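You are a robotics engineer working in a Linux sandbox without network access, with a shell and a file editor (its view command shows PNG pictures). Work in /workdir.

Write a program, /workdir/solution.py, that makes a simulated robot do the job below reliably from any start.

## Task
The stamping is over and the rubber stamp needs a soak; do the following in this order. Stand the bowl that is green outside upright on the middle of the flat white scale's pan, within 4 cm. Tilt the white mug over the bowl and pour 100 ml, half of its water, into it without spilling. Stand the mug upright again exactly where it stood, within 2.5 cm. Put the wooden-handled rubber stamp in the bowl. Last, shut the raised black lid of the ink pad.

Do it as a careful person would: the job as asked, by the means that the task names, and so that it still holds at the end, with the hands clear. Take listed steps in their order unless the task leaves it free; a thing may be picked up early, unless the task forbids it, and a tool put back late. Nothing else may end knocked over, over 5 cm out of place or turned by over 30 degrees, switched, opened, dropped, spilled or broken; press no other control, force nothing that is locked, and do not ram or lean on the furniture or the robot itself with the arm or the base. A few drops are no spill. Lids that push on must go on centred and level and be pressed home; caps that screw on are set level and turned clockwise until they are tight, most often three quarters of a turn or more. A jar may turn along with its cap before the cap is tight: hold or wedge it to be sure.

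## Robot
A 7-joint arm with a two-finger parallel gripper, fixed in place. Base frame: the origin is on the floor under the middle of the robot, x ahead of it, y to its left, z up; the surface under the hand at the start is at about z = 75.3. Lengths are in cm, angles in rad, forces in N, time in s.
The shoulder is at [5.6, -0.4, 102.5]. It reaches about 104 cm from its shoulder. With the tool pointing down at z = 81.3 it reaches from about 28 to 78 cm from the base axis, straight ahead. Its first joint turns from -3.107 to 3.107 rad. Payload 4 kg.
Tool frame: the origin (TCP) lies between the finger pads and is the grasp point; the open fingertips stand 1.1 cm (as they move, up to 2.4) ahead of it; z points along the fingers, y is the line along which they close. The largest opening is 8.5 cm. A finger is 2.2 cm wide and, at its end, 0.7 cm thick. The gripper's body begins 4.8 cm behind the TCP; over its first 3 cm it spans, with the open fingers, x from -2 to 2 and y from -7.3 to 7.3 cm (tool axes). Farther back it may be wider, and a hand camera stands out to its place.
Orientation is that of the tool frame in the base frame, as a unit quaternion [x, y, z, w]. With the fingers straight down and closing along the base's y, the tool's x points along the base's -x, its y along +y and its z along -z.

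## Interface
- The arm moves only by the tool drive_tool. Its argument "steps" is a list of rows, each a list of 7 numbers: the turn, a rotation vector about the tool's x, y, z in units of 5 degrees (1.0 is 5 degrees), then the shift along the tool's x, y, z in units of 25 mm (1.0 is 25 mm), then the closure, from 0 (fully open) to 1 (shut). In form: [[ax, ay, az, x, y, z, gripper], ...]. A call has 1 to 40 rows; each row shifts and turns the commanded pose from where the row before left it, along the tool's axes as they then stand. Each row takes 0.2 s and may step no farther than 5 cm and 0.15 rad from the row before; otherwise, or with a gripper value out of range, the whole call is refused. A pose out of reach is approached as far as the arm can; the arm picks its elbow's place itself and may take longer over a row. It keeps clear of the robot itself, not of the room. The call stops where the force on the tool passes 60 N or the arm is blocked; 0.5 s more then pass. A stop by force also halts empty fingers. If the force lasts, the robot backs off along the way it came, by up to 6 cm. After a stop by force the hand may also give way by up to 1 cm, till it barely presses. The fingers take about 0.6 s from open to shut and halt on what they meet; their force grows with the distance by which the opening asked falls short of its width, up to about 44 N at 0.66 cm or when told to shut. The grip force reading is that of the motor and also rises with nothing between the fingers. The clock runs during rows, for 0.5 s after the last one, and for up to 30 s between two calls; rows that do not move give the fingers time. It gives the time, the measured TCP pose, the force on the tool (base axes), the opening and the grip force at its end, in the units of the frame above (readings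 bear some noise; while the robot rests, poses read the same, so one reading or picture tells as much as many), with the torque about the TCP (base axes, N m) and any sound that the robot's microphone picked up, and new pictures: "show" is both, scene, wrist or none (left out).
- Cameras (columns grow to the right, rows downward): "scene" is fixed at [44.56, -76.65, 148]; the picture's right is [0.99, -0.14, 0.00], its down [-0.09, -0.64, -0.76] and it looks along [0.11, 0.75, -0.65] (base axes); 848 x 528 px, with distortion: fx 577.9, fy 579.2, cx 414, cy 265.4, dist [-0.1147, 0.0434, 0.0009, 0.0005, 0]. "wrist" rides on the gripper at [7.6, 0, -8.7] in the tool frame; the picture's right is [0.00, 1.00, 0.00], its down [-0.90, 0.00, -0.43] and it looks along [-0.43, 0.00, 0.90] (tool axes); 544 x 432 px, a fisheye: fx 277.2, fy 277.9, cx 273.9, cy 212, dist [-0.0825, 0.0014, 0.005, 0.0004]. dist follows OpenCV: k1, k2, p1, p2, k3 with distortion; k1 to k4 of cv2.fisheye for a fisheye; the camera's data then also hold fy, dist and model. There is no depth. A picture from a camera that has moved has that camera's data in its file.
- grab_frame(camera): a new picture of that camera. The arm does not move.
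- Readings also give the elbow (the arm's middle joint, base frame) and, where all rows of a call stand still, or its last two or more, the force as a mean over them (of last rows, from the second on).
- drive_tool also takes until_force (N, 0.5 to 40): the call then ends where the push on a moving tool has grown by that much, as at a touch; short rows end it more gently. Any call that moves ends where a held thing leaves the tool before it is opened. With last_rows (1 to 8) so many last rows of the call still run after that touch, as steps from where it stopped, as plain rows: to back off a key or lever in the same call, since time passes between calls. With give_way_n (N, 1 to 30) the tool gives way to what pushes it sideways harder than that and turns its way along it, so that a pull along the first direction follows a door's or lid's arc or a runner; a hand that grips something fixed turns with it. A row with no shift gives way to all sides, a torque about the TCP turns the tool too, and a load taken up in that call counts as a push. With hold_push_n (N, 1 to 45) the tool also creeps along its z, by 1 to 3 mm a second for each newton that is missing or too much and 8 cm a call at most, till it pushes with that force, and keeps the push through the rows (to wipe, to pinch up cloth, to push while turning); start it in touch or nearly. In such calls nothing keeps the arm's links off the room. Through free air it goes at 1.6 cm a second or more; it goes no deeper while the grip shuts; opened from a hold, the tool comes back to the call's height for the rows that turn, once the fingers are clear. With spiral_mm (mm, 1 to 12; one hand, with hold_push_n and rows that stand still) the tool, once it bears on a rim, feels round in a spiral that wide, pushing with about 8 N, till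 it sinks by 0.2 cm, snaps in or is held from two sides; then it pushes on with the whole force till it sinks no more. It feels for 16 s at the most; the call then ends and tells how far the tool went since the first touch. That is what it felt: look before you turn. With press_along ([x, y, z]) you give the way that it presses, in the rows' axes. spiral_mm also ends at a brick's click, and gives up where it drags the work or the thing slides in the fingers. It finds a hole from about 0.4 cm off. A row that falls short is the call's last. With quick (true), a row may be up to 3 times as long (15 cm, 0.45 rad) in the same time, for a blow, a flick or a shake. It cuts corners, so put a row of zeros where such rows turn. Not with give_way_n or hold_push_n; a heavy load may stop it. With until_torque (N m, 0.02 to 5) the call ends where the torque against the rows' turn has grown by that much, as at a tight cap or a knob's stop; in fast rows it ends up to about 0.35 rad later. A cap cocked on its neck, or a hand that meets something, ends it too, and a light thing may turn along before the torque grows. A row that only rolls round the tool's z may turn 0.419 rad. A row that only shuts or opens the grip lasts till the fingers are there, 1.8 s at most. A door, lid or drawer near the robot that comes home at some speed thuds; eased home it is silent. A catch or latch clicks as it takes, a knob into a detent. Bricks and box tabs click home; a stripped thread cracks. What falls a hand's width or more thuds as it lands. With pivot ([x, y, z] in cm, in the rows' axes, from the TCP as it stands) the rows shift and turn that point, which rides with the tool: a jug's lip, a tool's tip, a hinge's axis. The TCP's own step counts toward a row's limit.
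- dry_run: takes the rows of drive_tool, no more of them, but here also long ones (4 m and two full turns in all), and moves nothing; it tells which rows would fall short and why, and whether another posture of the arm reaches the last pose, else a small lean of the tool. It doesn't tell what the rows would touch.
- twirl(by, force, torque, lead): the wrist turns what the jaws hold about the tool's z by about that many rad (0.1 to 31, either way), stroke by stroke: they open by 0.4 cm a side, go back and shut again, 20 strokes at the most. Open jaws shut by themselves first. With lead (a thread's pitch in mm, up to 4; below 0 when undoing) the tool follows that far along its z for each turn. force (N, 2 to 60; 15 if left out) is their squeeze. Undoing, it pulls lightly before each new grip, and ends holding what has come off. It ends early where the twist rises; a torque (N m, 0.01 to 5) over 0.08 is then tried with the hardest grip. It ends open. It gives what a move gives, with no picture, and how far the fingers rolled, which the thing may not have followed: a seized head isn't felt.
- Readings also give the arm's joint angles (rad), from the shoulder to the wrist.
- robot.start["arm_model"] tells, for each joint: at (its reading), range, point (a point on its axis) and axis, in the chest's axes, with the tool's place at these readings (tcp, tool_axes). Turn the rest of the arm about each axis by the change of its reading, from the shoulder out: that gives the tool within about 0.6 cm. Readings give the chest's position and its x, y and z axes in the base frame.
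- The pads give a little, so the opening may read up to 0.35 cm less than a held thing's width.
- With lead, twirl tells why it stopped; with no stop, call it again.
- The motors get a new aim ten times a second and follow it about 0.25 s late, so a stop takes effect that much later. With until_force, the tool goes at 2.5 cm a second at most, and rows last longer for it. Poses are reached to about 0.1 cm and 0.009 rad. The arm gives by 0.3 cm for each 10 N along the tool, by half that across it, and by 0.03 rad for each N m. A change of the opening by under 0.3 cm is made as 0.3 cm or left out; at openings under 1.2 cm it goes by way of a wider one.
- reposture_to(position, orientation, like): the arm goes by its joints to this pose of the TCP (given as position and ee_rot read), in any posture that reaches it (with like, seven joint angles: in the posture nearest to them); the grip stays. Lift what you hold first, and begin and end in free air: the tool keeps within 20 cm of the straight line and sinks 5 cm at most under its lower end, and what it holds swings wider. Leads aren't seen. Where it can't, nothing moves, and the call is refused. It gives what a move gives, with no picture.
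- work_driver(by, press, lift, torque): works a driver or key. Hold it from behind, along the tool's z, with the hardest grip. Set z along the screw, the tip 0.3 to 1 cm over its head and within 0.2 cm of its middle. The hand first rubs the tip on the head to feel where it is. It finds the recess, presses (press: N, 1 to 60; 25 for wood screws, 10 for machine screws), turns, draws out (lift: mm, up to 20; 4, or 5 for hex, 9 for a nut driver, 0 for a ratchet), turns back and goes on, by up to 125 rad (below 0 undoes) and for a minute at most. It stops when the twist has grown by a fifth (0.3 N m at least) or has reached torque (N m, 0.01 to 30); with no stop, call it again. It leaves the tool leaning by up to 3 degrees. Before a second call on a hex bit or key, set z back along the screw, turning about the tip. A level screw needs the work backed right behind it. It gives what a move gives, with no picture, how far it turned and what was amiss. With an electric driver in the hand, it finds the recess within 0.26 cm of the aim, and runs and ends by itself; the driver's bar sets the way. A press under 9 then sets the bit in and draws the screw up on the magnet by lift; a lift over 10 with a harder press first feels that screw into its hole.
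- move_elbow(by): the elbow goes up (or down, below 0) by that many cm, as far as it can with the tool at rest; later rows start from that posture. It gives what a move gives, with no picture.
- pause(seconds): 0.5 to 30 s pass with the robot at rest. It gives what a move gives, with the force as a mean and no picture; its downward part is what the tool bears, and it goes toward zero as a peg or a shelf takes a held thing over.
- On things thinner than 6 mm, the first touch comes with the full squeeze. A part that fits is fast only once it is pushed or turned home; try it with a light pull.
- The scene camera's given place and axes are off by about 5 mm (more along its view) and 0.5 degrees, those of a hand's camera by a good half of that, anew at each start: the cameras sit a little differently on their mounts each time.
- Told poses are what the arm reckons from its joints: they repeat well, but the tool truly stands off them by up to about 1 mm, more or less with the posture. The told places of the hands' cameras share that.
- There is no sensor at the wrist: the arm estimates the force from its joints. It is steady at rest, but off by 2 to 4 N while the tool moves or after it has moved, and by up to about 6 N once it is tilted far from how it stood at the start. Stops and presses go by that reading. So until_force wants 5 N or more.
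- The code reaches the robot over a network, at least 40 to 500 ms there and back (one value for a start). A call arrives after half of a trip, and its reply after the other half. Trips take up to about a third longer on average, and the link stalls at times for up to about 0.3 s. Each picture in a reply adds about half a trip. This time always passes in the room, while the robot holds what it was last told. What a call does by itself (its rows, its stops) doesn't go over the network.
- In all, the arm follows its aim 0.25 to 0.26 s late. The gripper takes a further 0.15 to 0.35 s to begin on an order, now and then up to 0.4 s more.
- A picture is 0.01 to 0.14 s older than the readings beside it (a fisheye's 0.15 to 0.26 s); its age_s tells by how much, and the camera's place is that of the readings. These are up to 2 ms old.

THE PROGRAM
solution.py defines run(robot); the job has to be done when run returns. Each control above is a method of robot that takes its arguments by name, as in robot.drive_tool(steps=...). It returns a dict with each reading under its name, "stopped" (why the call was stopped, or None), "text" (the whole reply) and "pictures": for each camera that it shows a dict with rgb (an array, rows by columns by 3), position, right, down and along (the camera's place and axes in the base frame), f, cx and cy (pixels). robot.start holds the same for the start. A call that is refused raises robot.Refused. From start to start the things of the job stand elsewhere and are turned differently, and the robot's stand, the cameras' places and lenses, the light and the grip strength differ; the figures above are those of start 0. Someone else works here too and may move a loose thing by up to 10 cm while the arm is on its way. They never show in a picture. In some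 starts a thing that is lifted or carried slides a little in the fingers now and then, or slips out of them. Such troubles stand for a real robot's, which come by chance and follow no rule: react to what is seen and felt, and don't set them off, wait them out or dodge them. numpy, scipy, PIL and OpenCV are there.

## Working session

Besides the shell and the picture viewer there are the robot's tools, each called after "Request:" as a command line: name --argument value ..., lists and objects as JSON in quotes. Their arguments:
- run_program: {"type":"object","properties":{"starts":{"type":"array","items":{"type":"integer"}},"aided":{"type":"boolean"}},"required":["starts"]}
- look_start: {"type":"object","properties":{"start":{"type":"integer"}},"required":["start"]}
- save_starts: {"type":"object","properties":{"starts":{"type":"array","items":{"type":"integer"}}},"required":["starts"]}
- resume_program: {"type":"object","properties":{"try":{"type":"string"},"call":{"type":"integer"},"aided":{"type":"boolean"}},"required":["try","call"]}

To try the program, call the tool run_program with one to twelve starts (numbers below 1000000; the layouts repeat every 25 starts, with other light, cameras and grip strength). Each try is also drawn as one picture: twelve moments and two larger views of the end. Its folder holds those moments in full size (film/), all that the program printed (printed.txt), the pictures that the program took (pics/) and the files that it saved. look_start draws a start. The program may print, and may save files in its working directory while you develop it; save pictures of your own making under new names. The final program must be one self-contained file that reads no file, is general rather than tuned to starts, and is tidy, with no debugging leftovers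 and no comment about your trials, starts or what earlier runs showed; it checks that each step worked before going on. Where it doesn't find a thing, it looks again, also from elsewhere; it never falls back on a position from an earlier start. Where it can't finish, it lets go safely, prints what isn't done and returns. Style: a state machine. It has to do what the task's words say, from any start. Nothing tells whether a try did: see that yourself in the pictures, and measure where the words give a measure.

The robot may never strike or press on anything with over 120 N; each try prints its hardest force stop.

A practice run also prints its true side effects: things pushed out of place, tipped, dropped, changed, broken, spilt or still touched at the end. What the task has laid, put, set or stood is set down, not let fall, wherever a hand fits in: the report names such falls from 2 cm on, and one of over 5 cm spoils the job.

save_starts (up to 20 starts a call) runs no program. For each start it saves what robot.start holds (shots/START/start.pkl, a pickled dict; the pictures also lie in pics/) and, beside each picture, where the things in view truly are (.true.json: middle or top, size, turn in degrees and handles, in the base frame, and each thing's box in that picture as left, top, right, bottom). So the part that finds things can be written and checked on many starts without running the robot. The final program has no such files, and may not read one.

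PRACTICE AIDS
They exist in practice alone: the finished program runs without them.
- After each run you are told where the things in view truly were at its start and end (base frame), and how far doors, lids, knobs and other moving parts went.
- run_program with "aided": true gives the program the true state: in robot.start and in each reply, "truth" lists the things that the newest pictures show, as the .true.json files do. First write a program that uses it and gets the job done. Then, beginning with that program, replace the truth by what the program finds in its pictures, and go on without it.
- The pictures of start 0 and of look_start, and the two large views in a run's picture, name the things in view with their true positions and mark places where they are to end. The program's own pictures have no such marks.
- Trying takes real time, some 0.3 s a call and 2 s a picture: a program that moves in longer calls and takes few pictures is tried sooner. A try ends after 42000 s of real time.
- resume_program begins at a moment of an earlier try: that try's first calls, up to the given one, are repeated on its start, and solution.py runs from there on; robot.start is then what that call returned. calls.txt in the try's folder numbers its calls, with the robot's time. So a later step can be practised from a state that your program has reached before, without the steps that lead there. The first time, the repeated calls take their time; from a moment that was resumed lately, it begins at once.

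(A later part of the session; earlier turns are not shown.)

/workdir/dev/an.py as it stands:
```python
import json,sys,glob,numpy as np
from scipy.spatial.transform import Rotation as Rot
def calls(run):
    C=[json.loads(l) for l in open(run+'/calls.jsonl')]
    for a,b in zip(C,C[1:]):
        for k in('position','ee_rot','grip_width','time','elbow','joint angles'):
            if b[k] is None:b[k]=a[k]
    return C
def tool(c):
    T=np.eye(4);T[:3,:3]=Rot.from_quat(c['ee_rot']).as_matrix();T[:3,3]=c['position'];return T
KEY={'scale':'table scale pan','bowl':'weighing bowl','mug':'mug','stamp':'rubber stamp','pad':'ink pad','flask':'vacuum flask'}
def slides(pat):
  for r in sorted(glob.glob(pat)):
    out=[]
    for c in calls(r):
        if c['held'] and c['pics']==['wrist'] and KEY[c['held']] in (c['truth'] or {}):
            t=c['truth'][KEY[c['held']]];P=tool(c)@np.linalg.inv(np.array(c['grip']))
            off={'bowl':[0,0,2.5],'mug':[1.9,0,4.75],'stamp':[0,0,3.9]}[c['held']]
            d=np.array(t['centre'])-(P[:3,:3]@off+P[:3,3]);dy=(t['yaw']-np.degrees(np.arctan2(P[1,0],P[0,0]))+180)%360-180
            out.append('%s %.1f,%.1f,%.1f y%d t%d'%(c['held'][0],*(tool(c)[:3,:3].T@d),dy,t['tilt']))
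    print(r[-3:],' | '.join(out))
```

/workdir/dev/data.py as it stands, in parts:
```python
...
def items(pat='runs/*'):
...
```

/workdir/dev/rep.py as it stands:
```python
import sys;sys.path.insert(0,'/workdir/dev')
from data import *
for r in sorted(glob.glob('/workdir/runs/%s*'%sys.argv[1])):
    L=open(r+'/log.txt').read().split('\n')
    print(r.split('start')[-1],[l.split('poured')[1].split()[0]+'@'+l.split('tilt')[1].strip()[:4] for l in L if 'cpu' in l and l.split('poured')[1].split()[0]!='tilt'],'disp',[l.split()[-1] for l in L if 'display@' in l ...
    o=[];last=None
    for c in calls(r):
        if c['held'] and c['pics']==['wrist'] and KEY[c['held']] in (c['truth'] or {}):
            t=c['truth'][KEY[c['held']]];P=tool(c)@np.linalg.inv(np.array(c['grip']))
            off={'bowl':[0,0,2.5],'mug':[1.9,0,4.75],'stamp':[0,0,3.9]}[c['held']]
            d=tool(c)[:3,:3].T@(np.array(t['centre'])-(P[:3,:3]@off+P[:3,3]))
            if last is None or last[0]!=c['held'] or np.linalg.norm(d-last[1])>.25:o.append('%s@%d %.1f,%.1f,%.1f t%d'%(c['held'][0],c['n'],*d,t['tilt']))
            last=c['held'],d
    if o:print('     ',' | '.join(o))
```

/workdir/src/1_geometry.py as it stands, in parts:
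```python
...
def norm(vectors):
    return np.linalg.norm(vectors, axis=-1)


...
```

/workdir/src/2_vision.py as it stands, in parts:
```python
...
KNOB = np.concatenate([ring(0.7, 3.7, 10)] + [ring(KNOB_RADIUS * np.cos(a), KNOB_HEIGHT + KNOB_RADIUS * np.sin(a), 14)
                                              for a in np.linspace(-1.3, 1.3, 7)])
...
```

View /workdir/tmp/a.png

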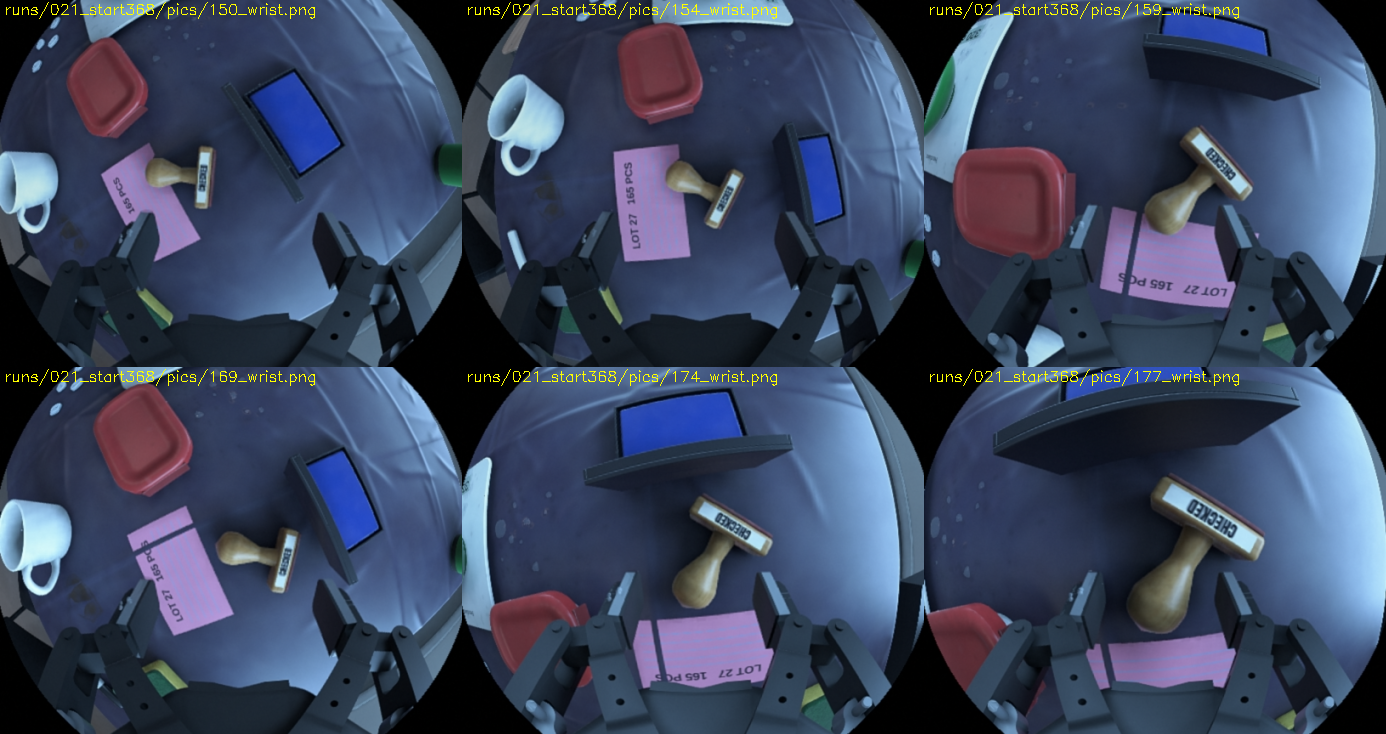

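```bash
cd /workdir
python3 - <<'E'
import json,glob,numpy as np
for d in sorted(glob.glob('runs/020_*')+glob.glob('runs/021_start362')+glob.glob('runs/021_start350')):
    print(d)
    on=False
    for l in open(d+'/calls.jsonl'):
        c=json.loads(l)
        if c['state']=='place_stamp': on=True
        if c['state']=='check_lid': break
        if not on or c['call']=='dry_run': continue
        t=c.get('truth') or {}
        s={k:(t[k].get('centre'),t[k].get('yaw'),t[k].get('size')) for k in ('rubber stamp','weighing bowl') if k in t}
        print('  ',c['n'],c['state'][:7],c['rows'],c['position'],c['grip_width'],c['ft_force'],(c['stopped'] or '')[:18],*s.values())
E
cat dev/lying.py; python3 dev/rep.py 021 | cut -c1-220
```

```text
runs/020_start326
   39 place_s 5 [58.42, -60.76, 83.72] 3.04 [0.5, -1.2, -0.9] 
   40 place_s 40 [75.39, -8.16, 85.8] 3.04 [0.0, -1.8, 0.4] 
   41 place_s 15 [73.29, 3.22, 86.26] 3.04 [1.8, -1.2, -0.6] 
   42 place_s 0 None None None  ([71.8, 4.7, 84.9], 46.0, [6.2, 3.2, 7.8]) ([72.0, 5.0, 77.5], 180.0, [12.5, 12.3, 5.0])
   43 place_s 2 [73.38, 3.22, 83.73] 3.04 [1.1, -0.8, -0.1] 
   44 place_s 25 [73.34, 3.25, 79.48] 3.04 [2.2, -1.6, 1.3] stopped in row 24:
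   45 place_s 6 [73.26, 3.32, 79.51] 6.24 [0.9, 0.9, 1.0] 
   46 place_s 8 [73.24, 3.3, 85.45] 6.24 [-0.3, -1.2, -0.8] 
   48 check_s 8 [67.21, 4.91, 90.84] 8.53 [0.0, -1.4, 0.6] 
   49 check_s 0 None None None  ([72.1, 4.1, 78.0], 37.0, [6.2, 3.2, 7.8]) ([72.1, 4.4, 77.5], 169.0, [12.5, 12.3, 5.0])
   50 check_s 0 None None None  ([72.1, 4.1, 78.0], 37.0, [6.2, 3.2, 7.8]) ([72.1, 4.4, 77.5], 169.0, [12.5, 12.3, 5.0])
runs/020_start332
   39 place_s 6 [56.13, -49.86, 84.72] 3.29 [-0.3, 0.0, -1.3] 
   40 place_s 40 [82.82, -2.8, 85.9] 3.29 [-0.1, -0.4, -1.5] 
   41 place_s 9 [83.58, 2.66, 86.37] 3.29 [-0.7, -1.2, -2.0] 
   42 place_s 0 None None None  ([82.0, 4.4, 85.0], 34.0, [6.2, 3.2, 7.8]) ([82.0, 5.0, 77.5], 180.0, [12.5, 12.3, 5.0])
   43 place_s 2 [83.52, 2.81, 83.71] 3.29 [0.1, -1.1, -1.2] 
   44 place_s 25 [83.63, 2.76, 80.37] 3.29 [0.1, -0.6, -0.3] stopped in row 22:
   45 place_s 6 [83.63, 2.69, 80.41] 6.21 [0.8, -0.2, -0.5] 
   46 place_s 8 [83.57, 2.76, 86.42] 6.23 [0.1, -1.3, -2.0] 
   48 check_s 5 [78.03, 4.87, 90.75] 8.51 [-0.5, -0.8, -2.1] 
   49 check_s 0 None None None  ([84.1, 3.3, 78.4], 55.0, [6.2, 3.2, 7.8]) ([82.7, 3.9, 77.5], 169.0, [12.5, 12.3, 5.0])
   50 check_s 0 None None None  ([84.1, 3.3, 78.4], 55.0, [6.2, 3.2, 7.8]) ([82.7, 3.9, 77.5], 169.0, [12.5, 12.3, 5.0])
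runs/020_start337
   39 place_s 6 [41.71, 7.88, 84.69] 3.04 [0.3, -0.2, -3.1] 
   40 place_s 35 [87.64, 8.45, 86.25] 3.04 [-1.2, -0.5, -0.9] 
   41 place_s 0 None None None  ([89.9, 7.9, 84.9], -104.0, [6.2, 3.2, 7.8]) ([90.0, 8.0, 77.5], 90.0, [12.5, 12.3, 5.0])
   42 place_s 2 [87.84, 8.54, 83.8] 3.04 [1.7, -0.6, 1.0] 
   43 place_s 26 [87.72, 8.53, 79.37] 3.04 [-0.3, 0.8, 2.7] stopped in row 26:
   44 place_s 6 [87.79, 8.47, 79.39] 6.16 [1.3, -2.1, 1.8] 
   45 place_s 8 [87.8, 8.54, 85.38] 6.2 [0.6, -0.2, -1.1] 
   47 check_s 4 [84.51, 7.11, 89.82] 8.52 [1.0, 1.7, -1.6] 
   48 check_s 0 None None None  ([89.7, 8.2, 77.9], -101.0, [6.2, 3.2, 7.8]) ([89.9, 8.2, 77.5], 89.0, [12.5, 12.3, 5.0])
   49 check_s 0 None None None  ([89.7, 8.2, 77.9], -101.0, [6.2, 3.2, 7.8]) ([89.9, 8.2, 77.5], 89.0, [12.5, 12.3, 5.0])
runs/021_start350
   139 place_s 8 [65.66, -36.97, 91.29] 3.08 [-0.5, 0.8, -2.3] 
   140 place_s 17 [83.69, -24.94, 91.31] 3.08 [-1.5, -0.9, -1.0] 
   141 place_s 2 [83.76, -24.83, 90.17] 3.08 [0.2, 0.0, 0.9] 
   142 place_s 0 None None None  ([83.8, -24.8, 87.9], -180.0, [6.2, 3.2, 7.8]) ([83.7, -24.9, 79.3], 146.0, [12.5, 12.3, 5.0])
   143 place_s 2 [83.77, -24.96, 87.86] 3.08 [-0.7, 0.1, 0.8] 
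   144 place_s 26 [83.71, -24.95, 84.17] 3.08 [0.7, 1.5, 2.3] stopped in row 22:
   145 place_s 6 [83.71, -24.95, 84.17] 4.53 [0.5, 0.6, 0.5] 
   146 place_s 8 [83.7, -24.91, 90.2] 4.53 [1.0, 0.1, -2.3] 
   148 check_s 3 [77.98, -23.06, 91.96] 8.53 [0.2, 1.0, 0.1] 
   149 check_s 0 None None None  ([83.8, -24.8, 81.8], -180.0, [6.2, 3.2, 7.8]) ([83.8, -24.9, 79.3], 146.0, [12.5, 12.3, 5.0])
   150 check_s 0 None None None  ([83.8, -24.8, 81.8], -180.0, [6.2, 3.2, 7.8]) ([83.8, -24.9, 79.3], 146.0, [12.5, 12.3, 5.0])
runs/021_start362
   129 place_s 8 [42.06, 0.48, 88.54] 0.0 [-0.5, -1.1, 0.2] stopped in row 6: 
   130 recover 0 [42.06, 0.47, 88.53] 0.0 [-0.4, -0.6, 0.1] 
   131 recover 2 [42.01, 0.45, 93.11] 0.0 [-0.3, -0.1, -1.3] 
   133 check_s 16 [42.21, 0.51, 90.46] 8.51 [-1.6, -0.1, 0.5] 
   134 check_s 0 None None None  ([41.9, 0.2, 78.9], 177.0, [6.2, 3.2, 7.8]) ([60.9, 1.9, 79.3], 79.0, [12.5, 12.3, 5.0])
   135 check_s 0 None None None  ([41.9, 0.2, 78.9], 177.0, [6.2, 3.2, 7.8]) ([60.9, 1.9, 79.3], 79.0, [12.5, 12.3, 5.0])
   137 pick_st 11 [41.75, 0.18, 88.3] 6.25 [-1.1, -0.7, -0.1] 
   138 pick_st 2 [41.84, 0.25, 86.33] 6.25 [-0.1, -0.9, 1.3] 
   139 pick_st 0 None None None  ([41.9, 0.2, 78.9], 177.0, [6.2, 3.2, 7.8]) ([60.9, 1.9, 79.3], 79.0, [12.5, 12.3, 5.0])
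   140 pick_st 2 [41.88, -0.01, 86.25] 6.25 [0.6, -0.5, 1.3] 
   141 pick_st 10 [41.81, -0.07, 81.27] 6.25 [-0.7, -0.8, 0.7] 
   142 pick_st 0 None None None  ([41.9, 0.2, 78.9], 177.0, [6.2, 3.2, 7.8]) ([60.9, 1.9, 79.3], 79.0, [12.5, 12.3, 5.0])
   143 pick_st 0 None None None  ([41.9, 0.2, 78.9], 177.0, [6.2, 3.2, 7.8]) ([60.9, 1.9, 79.3], 79.0, [12.5, 12.3, 5.0])
   144 pick_st 6 [41.83, -0.08, 81.32] 3.08 [-0.6, -0.8, 0.7] 
   146 place_s 8 [41.8, -0.08, 91.37] 3.12 [-1.6, 0.6, -1.7] 
   147 place_s 15 [60.81, 1.92, 91.19] 3.08 [-3.0, -1.1, 1.3] 
   148 place_s 2 [60.86, 1.75, 90.29] 3.04 [-1.6, -0.4, 1.5] 
   149 place_s 0 None None None  ([61.1, 1.7, 88.0], 151.0, [6.2, 3.2, 7.8]) ([60.9, 1.9, 79.3], 79.0, [12.5, 12.3, 5.0])
   150 place_s 2 [60.84, 1.82, 87.76] 3.08 [-1.0, -1.2, 1.1] 
   151 place_s 26 [60.86, 1.85, 84.36] 3.04 [-1.4, -0.8, 2.7] stopped in row 20:
   152 place_s 6 [60.87, 1.85, 84.36] 4.49 [-1.0, -1.0, 2.4] 
   153 place_s 8 [60.9, 1.85, 90.41] 4.49 [-1.1, -1.0, 0.3] 
   155 check_s 5 [56.91, 0.62, 92.77] 8.47 [-0.4, -1.8, 0.8] 
   156 check_s 0 None None None  ([60.9, 1.9, 81.8], 151.0, [6.2, 3.2, 7.8]) ([60.9, 1.9, 79.3], 79.0, [12.5, 12.3, 5.0])
   157 check_s 0 None None None  ([60.9, 1.9, 81.8], 151.0, [6.2, 3.2, 7.8]) ([60.9, 1.9, 79.3], 79.0, [12.5, 12.3, 5.0])
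def check_bowl(self): return self.check_stamp
def check_lid(self): return None
_pick = Job.pick_stamp
def pick_stamp(self):
    if DEV.get('knocked'): return _pick(self)
    DEV['knocked'] = True; P = self.places['stamp']; d = P[:3, 1]
    if norm(P[:2, 3] + 8 * d[:2] - self.places['scale'][:2, 3]) < norm(P[:2, 3] - 8 * d[:2] - self.places['scale'][:2, 3]): d = -d
    T = pose(aim(self.arm.bearing(P[:3, 3]), rad(70)), P[:3, 3] + UP * 7.8 - 3.5 * d); self.arm.opening = 0.0
    self.travel(shifted(T, UP * 5)); self.move(T); self.move(shifted(T, 8 * d), speed=6.0); self.move(shifted(T, 8 * d + UP * 8))
    return self.check_stamp
for _f in (check_bowl, check_lid, pick_stamp): setattr(Job, _f.__name__, _f); spy_on(_f.__name__)
350 ['0@0.0', '60@58.0', '100@64.6'] disp ['223', '223', '283', '283', '323', '323'] ["Trouble('the bowl has been moved')"] [' [ 0.15 -0.05] mount [0.18 0.14]', ' [ 0.09 -0.11] mount [0.18 0.14]', ' [ 0.11 -0.11] mount [
      b@51 0.8,-0.2,0.1 t3 | m@77 0.0,-0.1,0.1 t0 | s@142 0.1,-0.0,-0.1 t1
351 ['0@0.0', '45@58.0', '96@67.0'] disp ['223', '223', '268', '268', '319', '319'] [] [' [0. 0.] mount [0.04 0.21]', ' [-0.03  0.07] mount [0.04 0.21]', ' [-0.07 -0.01] mount [0.04 0.21]']
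      b@37 0.5,-0.4,-0.2 t7 | m@63 0.0,0.0,-0.0 t0 | m@83 0.1,0.1,0.3 t4 | m@97 0.1,0.0,0.1 t4 | s@128 -0.0,-0.0,-0.0 t0
353 ['0@0.0', '55@58.0', '102@65.5'] disp ['223', '223', '278', '278', '325', '325'] [] [' [-0.01 -0.05] mount [-0.03 -0.  ]', ' [ 0.22 -0.15] mount [-0.03 -0.  ]', ' [0.11 0.01] mount [-0.03 -0.  ]']
      b@37 0.8,0.4,-0.1 t7 | m@63 0.2,-0.2,0.1 t0 | s@128 0.1,0.0,-0.0 t0
355 ['0@0.0', '39@58.0', '92@67.0', '101@68.3'] disp ['223', '223', '262', '262', '315', '315', '324', '324'] [] [' [ 0. -0.] mount [-0.26  0.06]', ' [0.02 0.11] mount [-0.26  0.06]', ' [0.24 0.08] mount [-0.26  0.06]']
      b@37 0.7,-0.3,-0.0 t6 | m@63 0.0,0.1,0.1 t0 | m@83 0.3,0.1,0.2 t4 | s@142 0.2,-0.1,0.1 t0
357 ['0@0.0', '58@58.0', '101@65.0'] disp ['223', '223', '281', '281', '324', '324'] [] [' [ 0.02 -0.4 ] mount [-0.34  0.26]', ' [ 0.61 -0.07] mount [-0.34  0.26]', ' [0.54 0.02] mount [-0.34  0.26]']
      b@37 0.7,0.4,-0.2 t6 | m@71 0.4,-0.1,0.4 t0 | m@77 0.2,-0.1,0.6 t1 | m@93 0.4,-0.3,0.4 t1 | s@138 0.4,-0.1,0.3 t4
358 ['0@0.0', '56@58.0', '98@65.3'] disp ['223', '223', '279', '279', '321', '321'] [] [' [-0.12  0.17] mount [-0.07 -0.1 ]', ' [0.08 0.04] mount [-0.07 -0.1 ]', ' [-0.16  0.14] mount [-0.07 -0.1 ]']
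      b@37 0.4,-0.2,0.0 t5 | m@63 0.0,0.1,0.2 t0 | s@128 -0.2,-0.0,-0.2 t3
359 ['0@0.0', '58@58.0', '99@65.0'] disp ['223', '223', '281', '281', '322', '322'] [] [' [-0.04 -0.06] mount [-0.12  0.15]', ' [ 0.11 -0.09] mount [-0.12  0.15]', ' [-0.04 -0.1 ] mount [-0.12  0.15]']
      b@37 0.7,0.4,-0.1 t7 | m@63 0.1,-0.1,0.1 t0 | s@128 -0.0,-0.1,-0.0 t1
362 ['0@0.0', '57@58.0', '96@65.1'] disp ['223', '223', 'None', '280', '280', '319', '319'] ["Trouble('the stamp has slipped out of the fingers')"] [' [-0.05 -0.2 ] mount [-0.13  0.53]', ' [0.15 0.08] mount [-0.13  0.53]
      b@37 0.7,0.3,0.2 t5 | m@63 0.1,0.1,0.3 t0 | s@149 0.2,0.1,-0.1 t4
366 ['0@0.0', '55@58.0', '101@65.5'] disp ['223', '223', '278', '278', '324', '324'] [] [' [-0.1   0.28] mount [-0.02  0.44]', ' [0.16 0.05] mount [-0.02  0.44]', ' [-0.05  0.13] mount [-0.02  0.44]']
      b@38 0.5,-0.2,0.0 t4 | m@64 0.2,0.1,0.1 t0 | m@86 0.2,0.2,-0.1 t0 | s@131 -0.0,0.1,0.0 t0
368 ['0@0.0', '58@58.0', '97@65.0'] disp ['223', '223', '281', '281', '320', '320'] ["Trouble('the stamp has slipped out of the fingers')", "Trouble('the fingers met something on their way to the stamp')"] [' [-0.26 -0.0
      b@37 0.3,0.5,0.4 t6 | m@63 0.1,0.1,0.2 t0 | m@83 -0.1,0.2,0.2 t0 | s@162 -2.4,-0.5,2.1 t30
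371 ['0.0@0.0', '0@0.0', '71@58.0', '101@62.8'] disp ['223', '223', '294', '294', '324', '324'] ["Trouble('the arm was stopped on its way')", "Trouble('the mug has slipped out of the fingers')"] [' [0.1  0.12] mount [0.2
      b@37 0.7,-0.2,-0.1 t6 | m@63 0.1,0.2,-0.0 t0 | m@89 -0.3,-0.2,0.2 t1 | m@119 -0.2,-0.2,-0.2 t3 | s@151 0.1,0.1,0.1 t1
374 ['0@0.0', '57@58.0', '99@65.1'] disp ['223', '223', '280', '280', '322', '322'] [] [' [ 0.05 -0.01] mount [-0.11  0.06]', ' [ 0.18 -0.14] mount [-0.11  0.06]', ' [0.15 0.01] mount [-0.11  0.06]']
      b@37 0.7,0.4,-0.2 t6 | m@63 0.1,-0.1,0.1 t0 | s@128 0.2,0.1,0.0 t1
```

```bash
cd /workdir && grep -l "has been moved" runs/*/printed.txt | while read f; do echo "$f: $(grep 'has been moved' $f | tr '\n' ';')"; done
python3 - <<'E'
import json,glob,numpy as np
# which things were moved by the other person, judged from the logged true places
for d in sorted(glob.glob('runs/*/calls.jsonl')):
    last={};touched=set();out=[]
    for l in open(d):
        c=json.loads(l)
        if c.get('held'): touched.add({'bowl':'weighing bowl','stamp':'rubber stamp','mug':'mug'}[c['held']])
        for k,t in (c.get('truth') or {}).items():
            p=np.array(t.get('centre') or t.get('top') or [0,0,0])
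            if k in last and k not in touched and np.linalg.norm(p[:2]-last[k][:2])>1.0: out.append((k,c['n'],c['state'],round(float(np.linalg.norm(p[:2]-last[k][:2])),1)))
            last[k]=p
    if out: print(d[5:-12],out[:4])
E
cat dev/data.py | head -50; cat dev/vis.py
```

```text
runs/011_start304/printed.txt: pick_bowl: the bowl has been moved;
runs/011_start316/printed.txt: pick_bowl: the bowl has been moved;
runs/011_start317/printed.txt: pick_bowl: the bowl has been moved;
runs/011_start323/printed.txt: pick_bowl: the bowl has been moved;
runs/012_start213/printed.txt: pick_bowl: the bowl has been moved;weigh: the scale has been moved;
runs/012_start309/printed.txt: pick_bowl: the bowl has been moved;
runs/017_start324/printed.txt: pick_stamp: the stamp has been moved;pick_stamp: the stamp has been moved;pick_stamp: the stamp has been moved;
runs/019_start332/printed.txt: pick_stamp: the stamp has been moved;
runs/019_start337/printed.txt: pick_stamp: the stamp has been moved;pick_stamp: the stamp has been moved;pick_stamp: the stamp has been moved;pick_stamp: the stamp has been moved;pick_stamp: the stamp has been moved;pick_stamp: the stamp has been moved;pick_stamp: the stamp has been moved;pick_stamp: the stamp has been moved;pick_stamp: the stamp has been moved;pick_stamp: the stamp has been moved;
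runs/021_start350/printed.txt: pick_bowl: the bowl has been moved;
009_start200 [('lid', 7, 'check_bowl', 32.1), ('lid', 11, 'check_bowl', 32.1), ('lid', 16, 'pick_bowl', 32.1), ('lid', 19, 'pick_bowl', 32.1)]
009_start201 [('lid', 7, 'check_bowl', 32.1), ('lid', 11, 'check_bowl', 32.1), ('lid', 16, 'pick_bowl', 32.1), ('finished cord lock', 25, 'place_bowl', 9.6)]
009_start203 [('lid', 7, 'check_bowl', 32.1), ('lid', 11, 'check_bowl', 32.1), ('lid', 16, 'pick_bowl', 32.1), ('fitted cord lock slider', 25, 'place_bowl', 10.5)]
009_start205 [('lid', 7, 'check_bowl', 32.1), ('finished cord lock', 11, 'check_bowl', 9.6), ('fitted cord lock slider', 19, 'pick_bowl', 6.8), ('lid', 19, 'pick_bowl', 32.1)]
009_start206 [('lid', 7, 'check_bowl', 32.1), ('fitted cord lock slider', 7, 'check_bowl', 6.8), ('finished cord lock', 7, 'check_bowl', 5.7), ('finished cord lock', 11, 'check_bowl', 4.9)]
009_start207 [('lid', 7, 'check_bowl', 32.1), ('lid', 11, 'check_bowl', 32.1), ('finished cord lock', 25, 'place_bowl', 9.6), ('lid', 25, 'place_bowl', 32.1)]
009_start208 [('lid', 11, 'check_bowl', 32.1), ('fitted cord lock slider', 11, 'check_bowl', 6.9), ('finished cord lock', 11, 'check_bowl', 5.5), ('lid', 15, 'check_bowl', 32.1)]
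009_start212 [('fitted cord lock slider', 3, 'survey', 6.8), ('finished cord lock', 3, 'survey', 5.6), ('fitted cord lock slider', 7, 'survey', 5.9), ('finished cord lock', 7, 'survey', 4.9)]
009_start213 [('fitted cord lock slider', 7, 'survey', 5.9), ('finished cord lock', 7, 'survey', 4.9), ('fitted cord lock slider', 15, 'check_bowl', 6.1), ('finished cord lock', 15, 'check_bowl', 5.7)]
009_start218 [('lid', 11, 'check_bowl', 32.1), ('fitted cord lock slider', 11, 'check_bowl', 5.9), ('finished cord lock', 11, 'check_bowl', 4.9), ('fitted cord lock slider', 15, 'check_bowl', 10.5)]
009_start220 [('lid', 7, 'check_bowl', 32.1), ('lid', 11, 'check_bowl', 32.1), ('lid', 16, 'pick_bowl', 32.1), ('fitted cord lock slider', 25, 'place_bowl', 10.5)]
009_start222 [('lid', 7, 'check_bowl', 32.1), ('lid', 11, 'check_bowl', 32.1), ('small coil spring', 19, 'pick_bowl', 9.5), ('fitted cord lock slider', 25, 'place_bowl', 5.5)]
010_start302 [('lid', 7, 'check_bowl', 32.1), ('finished cord lock', 11, 'check_bowl', 9.6), ('lid', 11, 'check_bowl', 32.1), ('lid', 16, 'pick_bowl', 32.1)]
010_start314 [('finished cord lock', 11, 'check_bowl', 9.6), ('fitted cord lock slider', 19, 'pick_bowl', 6.8), ('lid', 19, 'pick_bowl', 32.1), ('lid', 25, 'place_bowl', 32.1)]
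011_start304 [('lid', 7, 'check_bowl', 32.1), ('fitted cord lock slider', 11, 'check_bowl', 10.5), ('lid', 11, 'check_bowl', 32.1), ('weighing bowl', 16, 'pick_bowl', 8.7)]
011_start309 [('lid', 7, 'check_bowl', 32.1), ('fitted cord lock slider', 11, 'check_bowl', 10.5), ('finished cord lock', 11, 'check_bowl', 9.6), ('lid', 11, 'check_bowl', 32.1)]
011_start310 [('lid', 7, 'check_bowl', 32.1), ('fitted cord lock slider', 11, 'check_bowl', 10.5), ('finished cord lock', 11, 'check_bowl', 9.6), ('lid', 11, 'check_bowl', 32.1)]
011_start311 [('lid', 7, 'check_bowl', 32.1), ('finished cord lock', 11, 'check_bowl', 9.6), ('lid', 11, 'check_bowl', 32.1), ('lid', 16, 'pick_bowl', 32.1)]
011_start315 [('lid', 7, 'check_bowl', 32.1), ('fitted cord lock slider', 11, 'check_bowl', 10.5), ('finished cord lock', 11, 'check_bowl', 4.9), ('lid', 11, 'check_bowl', 32.1)]
011_start316 [('lid', 7, 'check_bowl', 32.1), ('fitted cord lock slider', 11, 'check_bowl', 10.5), ('finished cord lock', 11, 'check_bowl', 9.6), ('weighing bowl', 16, 'pick_bowl', 8.9)]
011_start317 [('lid', 7, 'check_bowl', 32.1), ('finished cord lock', 11, 'check_bowl', 9.6), ('lid', 11, 'check_bowl', 32.1), ('weighing bowl', 16, 'pick_bowl', 8.2)]
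011_start319 [('lid', 7, 'check_bowl', 32.1), ('finished cord lock', 11, 'check_bowl', 9.6), ('lid', 16, 'pick_bowl', 32.1), ('small coil spring', 19, 'pick_bowl', 9.5)]
011_start321 [('lid', 7, 'check_bowl', 32.1), ('finished cord lock', 7, 'check_bowl', 4.9), ('finished cord lock', 11, 'check_bowl', 4.9), ('fitted cord lock slider', 16, 'pick_bowl', 5.9)]
011_start323 [('lid', 7, 'check_bowl', 32.1), ('fitted cord lock slider', 11, 'check_bowl', 10.5), ('finished cord lock', 11, 'check_bowl', 9.6), ('lid', 11, 'check_bowl', 32.1)]
012_start213 [('lid', 3, 'survey', 32.1), ('lid', 7, 'check_bowl', 32.1), ('finished cord lock', 11, 'check_bowl', 9.6), ('weighing bowl', 16, 'pick_bowl', 6.0)]
012_start309 [('lid', 7, 'check_bowl', 32.1), ('fitted cord lock slider', 11, 'check_bowl', 10.5), ('finished cord lock', 11, 'check_bowl', 9.6), ('lid', 11, 'check_bowl', 32.1)]
012_start310 [('lid', 7, 'check_bowl', 32.1), ('fitted cord lock slider', 11, 'check_bowl', 10.5), ('finished cord lock', 11, 'check_bowl', 9.6), ('lid', 11, 'check_bowl', 32.1)]
012_start311 [('lid', 7, 'check_bowl', 32.1), ('fitted cord lock slider', 11, 'check_bowl', 10.5), ('finished cord lock', 11, 'check_bowl', 9.6), ('lid', 11, 'check_bowl', 32.1)]
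012_start317 [('lid', 7, 'check_bowl', 32.1), ('finished cord lock', 11, 'check_bowl', 9.6), ('lid', 11, 'check_bowl', 32.1), ('lid', 16, 'pick_bowl', 32.1)]
012_start323 [('lid', 7, 'check_bowl', 32.1), ('fitted cord lock slider', 11, 'check_bowl', 10.5), ('finished cord lock', 11, 'check_bowl', 9.6), ('lid', 11, 'check_bowl', 32.1)]
013_start213 [('lid', 3, 'survey', 32.1), ('fitted cord lock slider', 19, 'check_mug', 5.9), ('finished cord lock', 19, 'check_mug', 5.6), ('finished cord lock', 20, 'check_mug', 4.9)]
013_start311 [('fitted cord lock slider', 19, 'check_mug', 5.9), ('fitted cord lock slider', 52, 'pick_stamp', 5.9)]
013_start323 [('lid', 44, 'check_stamp', 32.1), ('fitted cord lock slider', 44, 'check_stamp', 5.9), ('finished cord lock', 52, 'pick_stamp', 5.6), ('lid', 53, 'pick_stamp', 32.1)]
013_start324 [('fitted cord lock slider', 44, 'check_stamp', 5.9), ('fitted cord lock slider', 49, 'pick_stamp', 5.9), ('finished cord lock', 49, 'pick_stamp', 5.4)]
013_start330 [('fitted cord lock slider', 19, 'check_mug', 5.9), ('finished cord lock', 19, 'check_mug', 5.6), ('fitted cord lock slider', 24, 'pick_mug', 5.9), ('finished cord lock', 27, 'pick_mug', 4.9)]
013_start331 [('finished cord lock', 11, 'check_camera', 4.9), ('fitted cord lock slider', 15, 'check_camera', 5.9), ('fitted cord lock slider', 19, 'check_mug', 5.9), ('fitted cord lock slider', 27, 'pick_mug', 5.9)]
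013_start333 [('fitted cord lock slider', 19, 'check_mug', 6.0), ('fitted cord lock slider', 44, 'check_stamp', 6.1), ('finished cord lock', 44, 'check_stamp', 5.5), ('lid', 49, 'pick_stamp', 32.0)]
013_start337 [('lid', 3, 'survey', 32.1), ('finished cord lock', 15, 'check_camera', 5.6), ('lid', 28, 'pick_mug', 32.1), ('lid', 41, 'check_mug', 32.1)]
014_start330 [('fitted cord lock slider', 19, 'check_mug', 5.9), ('finished cord lock', 19, 'check_mug', 5.6), ('fitted cord lock slider', 20, 'check_mug', 5.9), ('finished cord lock', 27, 'pick_mug', 4.9)]
017_start324 [('fitted cord lock slider', 24, 'pick_stamp', 5.9), ('finished cord lock', 24, 'pick_stamp', 5.4), ('finished cord lock', 36, 'check_stamp', 5.4), ('fitted cord lock slider', 41, 'pick_stamp', 5.9)]
017_start331 [('finished cord lock', 11, 'check_camera', 4.9), ('fitted cord lock slider', 15, 'check_camera', 5.9), ('fitted cord lock slider', 19, 'check_stamp', 5.9), ('finished cord lock', 19, 'check_stamp', 5.4)]
017_start332 [('fitted cord lock slider', 11, 'check_camera', 5.9), ('fitted cord lock slider', 56, 'place_stamp', 6.8), ('finished cord lock', 56, 'place_stamp', 5.6), ('lid', 56, 'place_stamp', 32.1)]
017_start337 [('lid', 3, 'survey', 32.1), ('finished cord lock', 15, 'check_camera', 5.6), ('fitted cord lock slider', 19, 'check_stamp', 6.8), ('fitted cord lock slider', 60, 'place_stamp', 6.8)]
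019_start326 [('rubber stamp', 27, 'check_stamp', 5.3)]
019_start332 [('fitted cord lock slider', 11, 'check_camera', 5.9), ('rubber stamp', 27, 'check_stamp', 5.3)]
019_start337 [('lid', 3, 'survey', 32.1), ('finished cord lock', 15, 'check_camera', 5.6), ('fitted cord lock slider', 19, 'check_stamp', 6.8), ('rubber stamp', 27, 'check_stamp', 5.3)]
020_start326 [('rubber stamp', 27, 'check_stamp', 5.3), ('lid', 42, 'place_stamp', 32.1), ('lid', 49, 'check_stamp', 32.1)]
020_start332 [('fitted cord lock slider', 11, 'check_camera', 5.9), ('rubber stamp', 27, 'check_stamp', 5.3), ('fitted cord lock slider', 42, 'place_stamp', 6.8), ('finished cord lock', 42, 'place_stamp', 5.6)]
020_start337 [('lid', 3, 'survey', 32.1), ('finished cord lock', 15, 'check_camera', 5.6), ('fitted cord lock slider', 19, 'check_stamp', 6.8), ('rubber stamp', 27, 'check_stamp', 5.3)]
021_start350 [('finished cord lock', 11, 'check_camera', 4.9), ('fitted cord lock slider', 15, 'check_camera', 5.9), ('lid', 19, 'check_bowl', 32.1), ('fitted cord lock slider', 19, 'check_bowl', 5.9)]
021_start351 [('lid', 19, 'check_bowl', 32.1), ('fitted cord lock slider', 19, 'check_bowl', 5.9), ('fitted cord lock slider', 23, 'check_bowl', 10.5), ('finished cord lock', 23, 'check_bowl', 9.6)]
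021_start353 [('lid', 19, 'check_bowl', 32.1), ('fitted cord lock slider', 19, 'check_bowl', 5.4), ('finished cord lock', 19, 'check_bowl', 5.4), ('finished cord lock', 23, 'check_bowl', 9.6)]
021_start355 [('lid', 7, 'check_camera', 32.1), ('lid', 19, 'check_bowl', 32.1), ('fitted cord lock slider', 19, 'check_bowl', 6.8), ('finished cord lock', 19, 'check_bowl', 5.4)]
021_start357 [('fitted cord lock slider', 11, 'check_camera', 5.9), ('lid', 19, 'check_bowl', 32.1), ('fitted cord lock slider', 19, 'check_bowl', 6.8), ('finished cord lock', 19, 'check_bowl', 5.4)]
021_start358 [('lid', 19, 'check_bowl', 32.0), ('fitted cord lock slider', 23, 'check_bowl', 10.5), ('finished cord lock', 23, 'check_bowl', 4.9), ('lid', 23, 'check_bowl', 32.0)]
021_start359 [('lid', 19, 'check_bowl', 32.1), ('finished cord lock', 23, 'check_bowl', 9.6), ('lid', 23, 'check_bowl', 32.1), ('finished cord lock', 37, 'place_bowl', 9.6)]
021_start362 [('lid', 19, 'check_bowl', 32.1), ('fitted cord lock slider', 19, 'check_bowl', 5.9), ('finished cord lock', 19, 'check_bowl', 5.4), ('fitted cord lock slider', 23, 'check_bowl', 5.5)]
021_start366 [('lid', 19, 'check_bowl', 32.1), ('fitted cord lock slider', 19, 'check_bowl', 6.8), ('finished cord lock', 23, 'check_bowl', 9.6), ('finished cord lock', 38, 'place_bowl', 4.9)]
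021_start368 [('lid', 19, 'check_bowl', 32.1), ('fitted cord lock slider', 19, 'check_bowl', 5.9), ('fitted cord lock slider', 23, 'check_bowl', 10.5), ('finished cord lock', 23, 'check_bowl', 9.6)]
021_start371 [('lid', 7, 'check_camera', 32.1), ('lid', 19, 'check_bowl', 32.1), ('fitted cord lock slider', 19, 'check_bowl', 5.9), ('finished cord lock', 19, 'check_bowl', 5.4)]
021_start374 [('lid', 19, 'check_bowl', 32.1), ('finished cord lock', 23, 'check_bowl', 9.6), ('lid', 23, 'check_bowl', 32.1), ('small coil spring', 31, 'pick_bowl', 9.5)]
"""All saved pictures with the true poses, as a list of dicts."""
import sys,glob,json,pickle,numpy as np,cv2,os
sys.path.insert(0,'/workdir/dev')
from an import *
def yawR(a): c,s=np.cos(a),np.sin(a);return np.array([[c,-s,0],[s,c,0],[0,0,1]])
def true_pose(name,T):
    t=T.get(KEY[name])
    if name=='scale' and t is None and 'table scale' in T:
        t=T['table scale'];R=yawR(np.radians(t['yaw']));P=np.eye(4);P[:3,:3]=R;P[:3,3]=np.array(t['centre'])+R@[0,1.8,0.9];return P
    if name=='pad' and t is None and 'ink pad lid' in T:
        t=T['ink pad lid'];R=yawR(np.arctan2(-t['axis'][1],-t['axis'][0]));P=np.eye(4);P[:3,:3]=R;P[:3,3]=np.array(t['pivot'])-R@[0,3.7,1.2];return P
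    if t is None:return None
    P=np.eye(4);P[:3,:3]=yawR(np.radians(t.get('yaw',0)))
    P[:3,3]=t['top'] if name=='scale' else np.r_[t['centre'][:2],t['foot_top_z'][0]]
    if name=='mug':P[:3,3]-=1.9*P[:3,0]
    return P
def picture(path):
    d=json.load(open(path+'.json'));d={k:(np.array(v) if isinstance(v,list) else v) for k,v in d.items()}
    d['rgb']=cv2.imread(path+'.png')[...,::-1].copy();return d
def items(pat='runs/*'):
    out=[]
    for r in sorted(glob.glob('/workdir/'+pat)):
        if not os.path.exists(r+'/calls.jsonl'):continue
        C=calls(r);fs=[f[:-4] for f in sorted(glob.glob(r+'/pics/*.png'))];T={};k=0
        for c in C:
            if not c['pics']:continue
            T.update(c['truth'] or {})
            for cam in sorted(c['pics']):
                assert fs[k].endswith(cam),(fs[k],cam)
                out.append(dict(path=fs[k],cam=cam,run=r.split('/')[-1],n=c['n'],state=c['state'],held=c['held'],grip=c['grip'],call=c,seen=set(c['truth'] or {}),T=dict(T),
                                poses={n:true_pose(n,T) for n in KEY}));k+=1
    return out
def shots():
    out=[]
    for d in sorted(glob.glob('/workdir/shots/*')):
        s=pickle.load(open(d+'/start.pkl','rb'));T={}
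        for cam in('scene','wrist'): T.update({t['name']:t for t in json.load(open(f'{d}/pics/000_{cam}.true.json'))['things']})
        out.append(dict(path=d+'/pics/000_scene',cam='scene',run='shot'+d.split('/')[-1],n=0,state=None,held=None,grip=None,call=s,seen=set(T),T=T,poses={n:true_pose(n,T) for n in KEY}))
    return out
import sys;sys.path[:0]=['/workdir/dev','/workdir/tmp']
from data import *;from mont import mont
import types,time,warnings
S=types.ModuleType('S');exec(''.join(open(f).read() for f in sorted(glob.glob('/workdir/src/*.py'))),S.__dict__)
class FakeRobot:
    start=pickle.load(open('/workdir/shots/0/start.pkl','rb'))
def view(i):
    a=S.Arm(FakeRobot);a.reading=i['call'];b=a.bulk()
    if i['held']: b=np.r_[b,S.placed(a.tool@np.linalg.inv(np.array(i['grip'])),S.BULK[i['held']])]
    return S.View(picture(i['path']),b)
def draw(v,poses,gain=1.3):
    im=np.clip(v.rgb[...,::-1]*gain,0,255);im[np.isnan(v.layers[...,0])]+=[0,0,50];im=np.clip(im,0,255).astype(np.uint8).copy()
    for n,P in poses:
        if P is None:continue
        for u in v.pixels(S.MODELS[n].outline(P,v.eye)[0]):
            if abs(u).max()<3000:cv2.circle(im,tuple(np.round(u*8).astype(int).tolist()),8,(0,255,255),-1,cv2.LINE_AA,3)
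    return im
def err(n,P,T):
    if P is None:return None
    dy=np.degrees(S.wrap(S.azimuth_of(P[:3,0])-S.azimuth_of(T[:3,0])))
    if n=='stamp':dy=(dy+90)%180-90
    if n in('bowl','flask'):dy=0
    return float(np.linalg.norm(P[:2,3]-T[:2,3])),float(dy)
```

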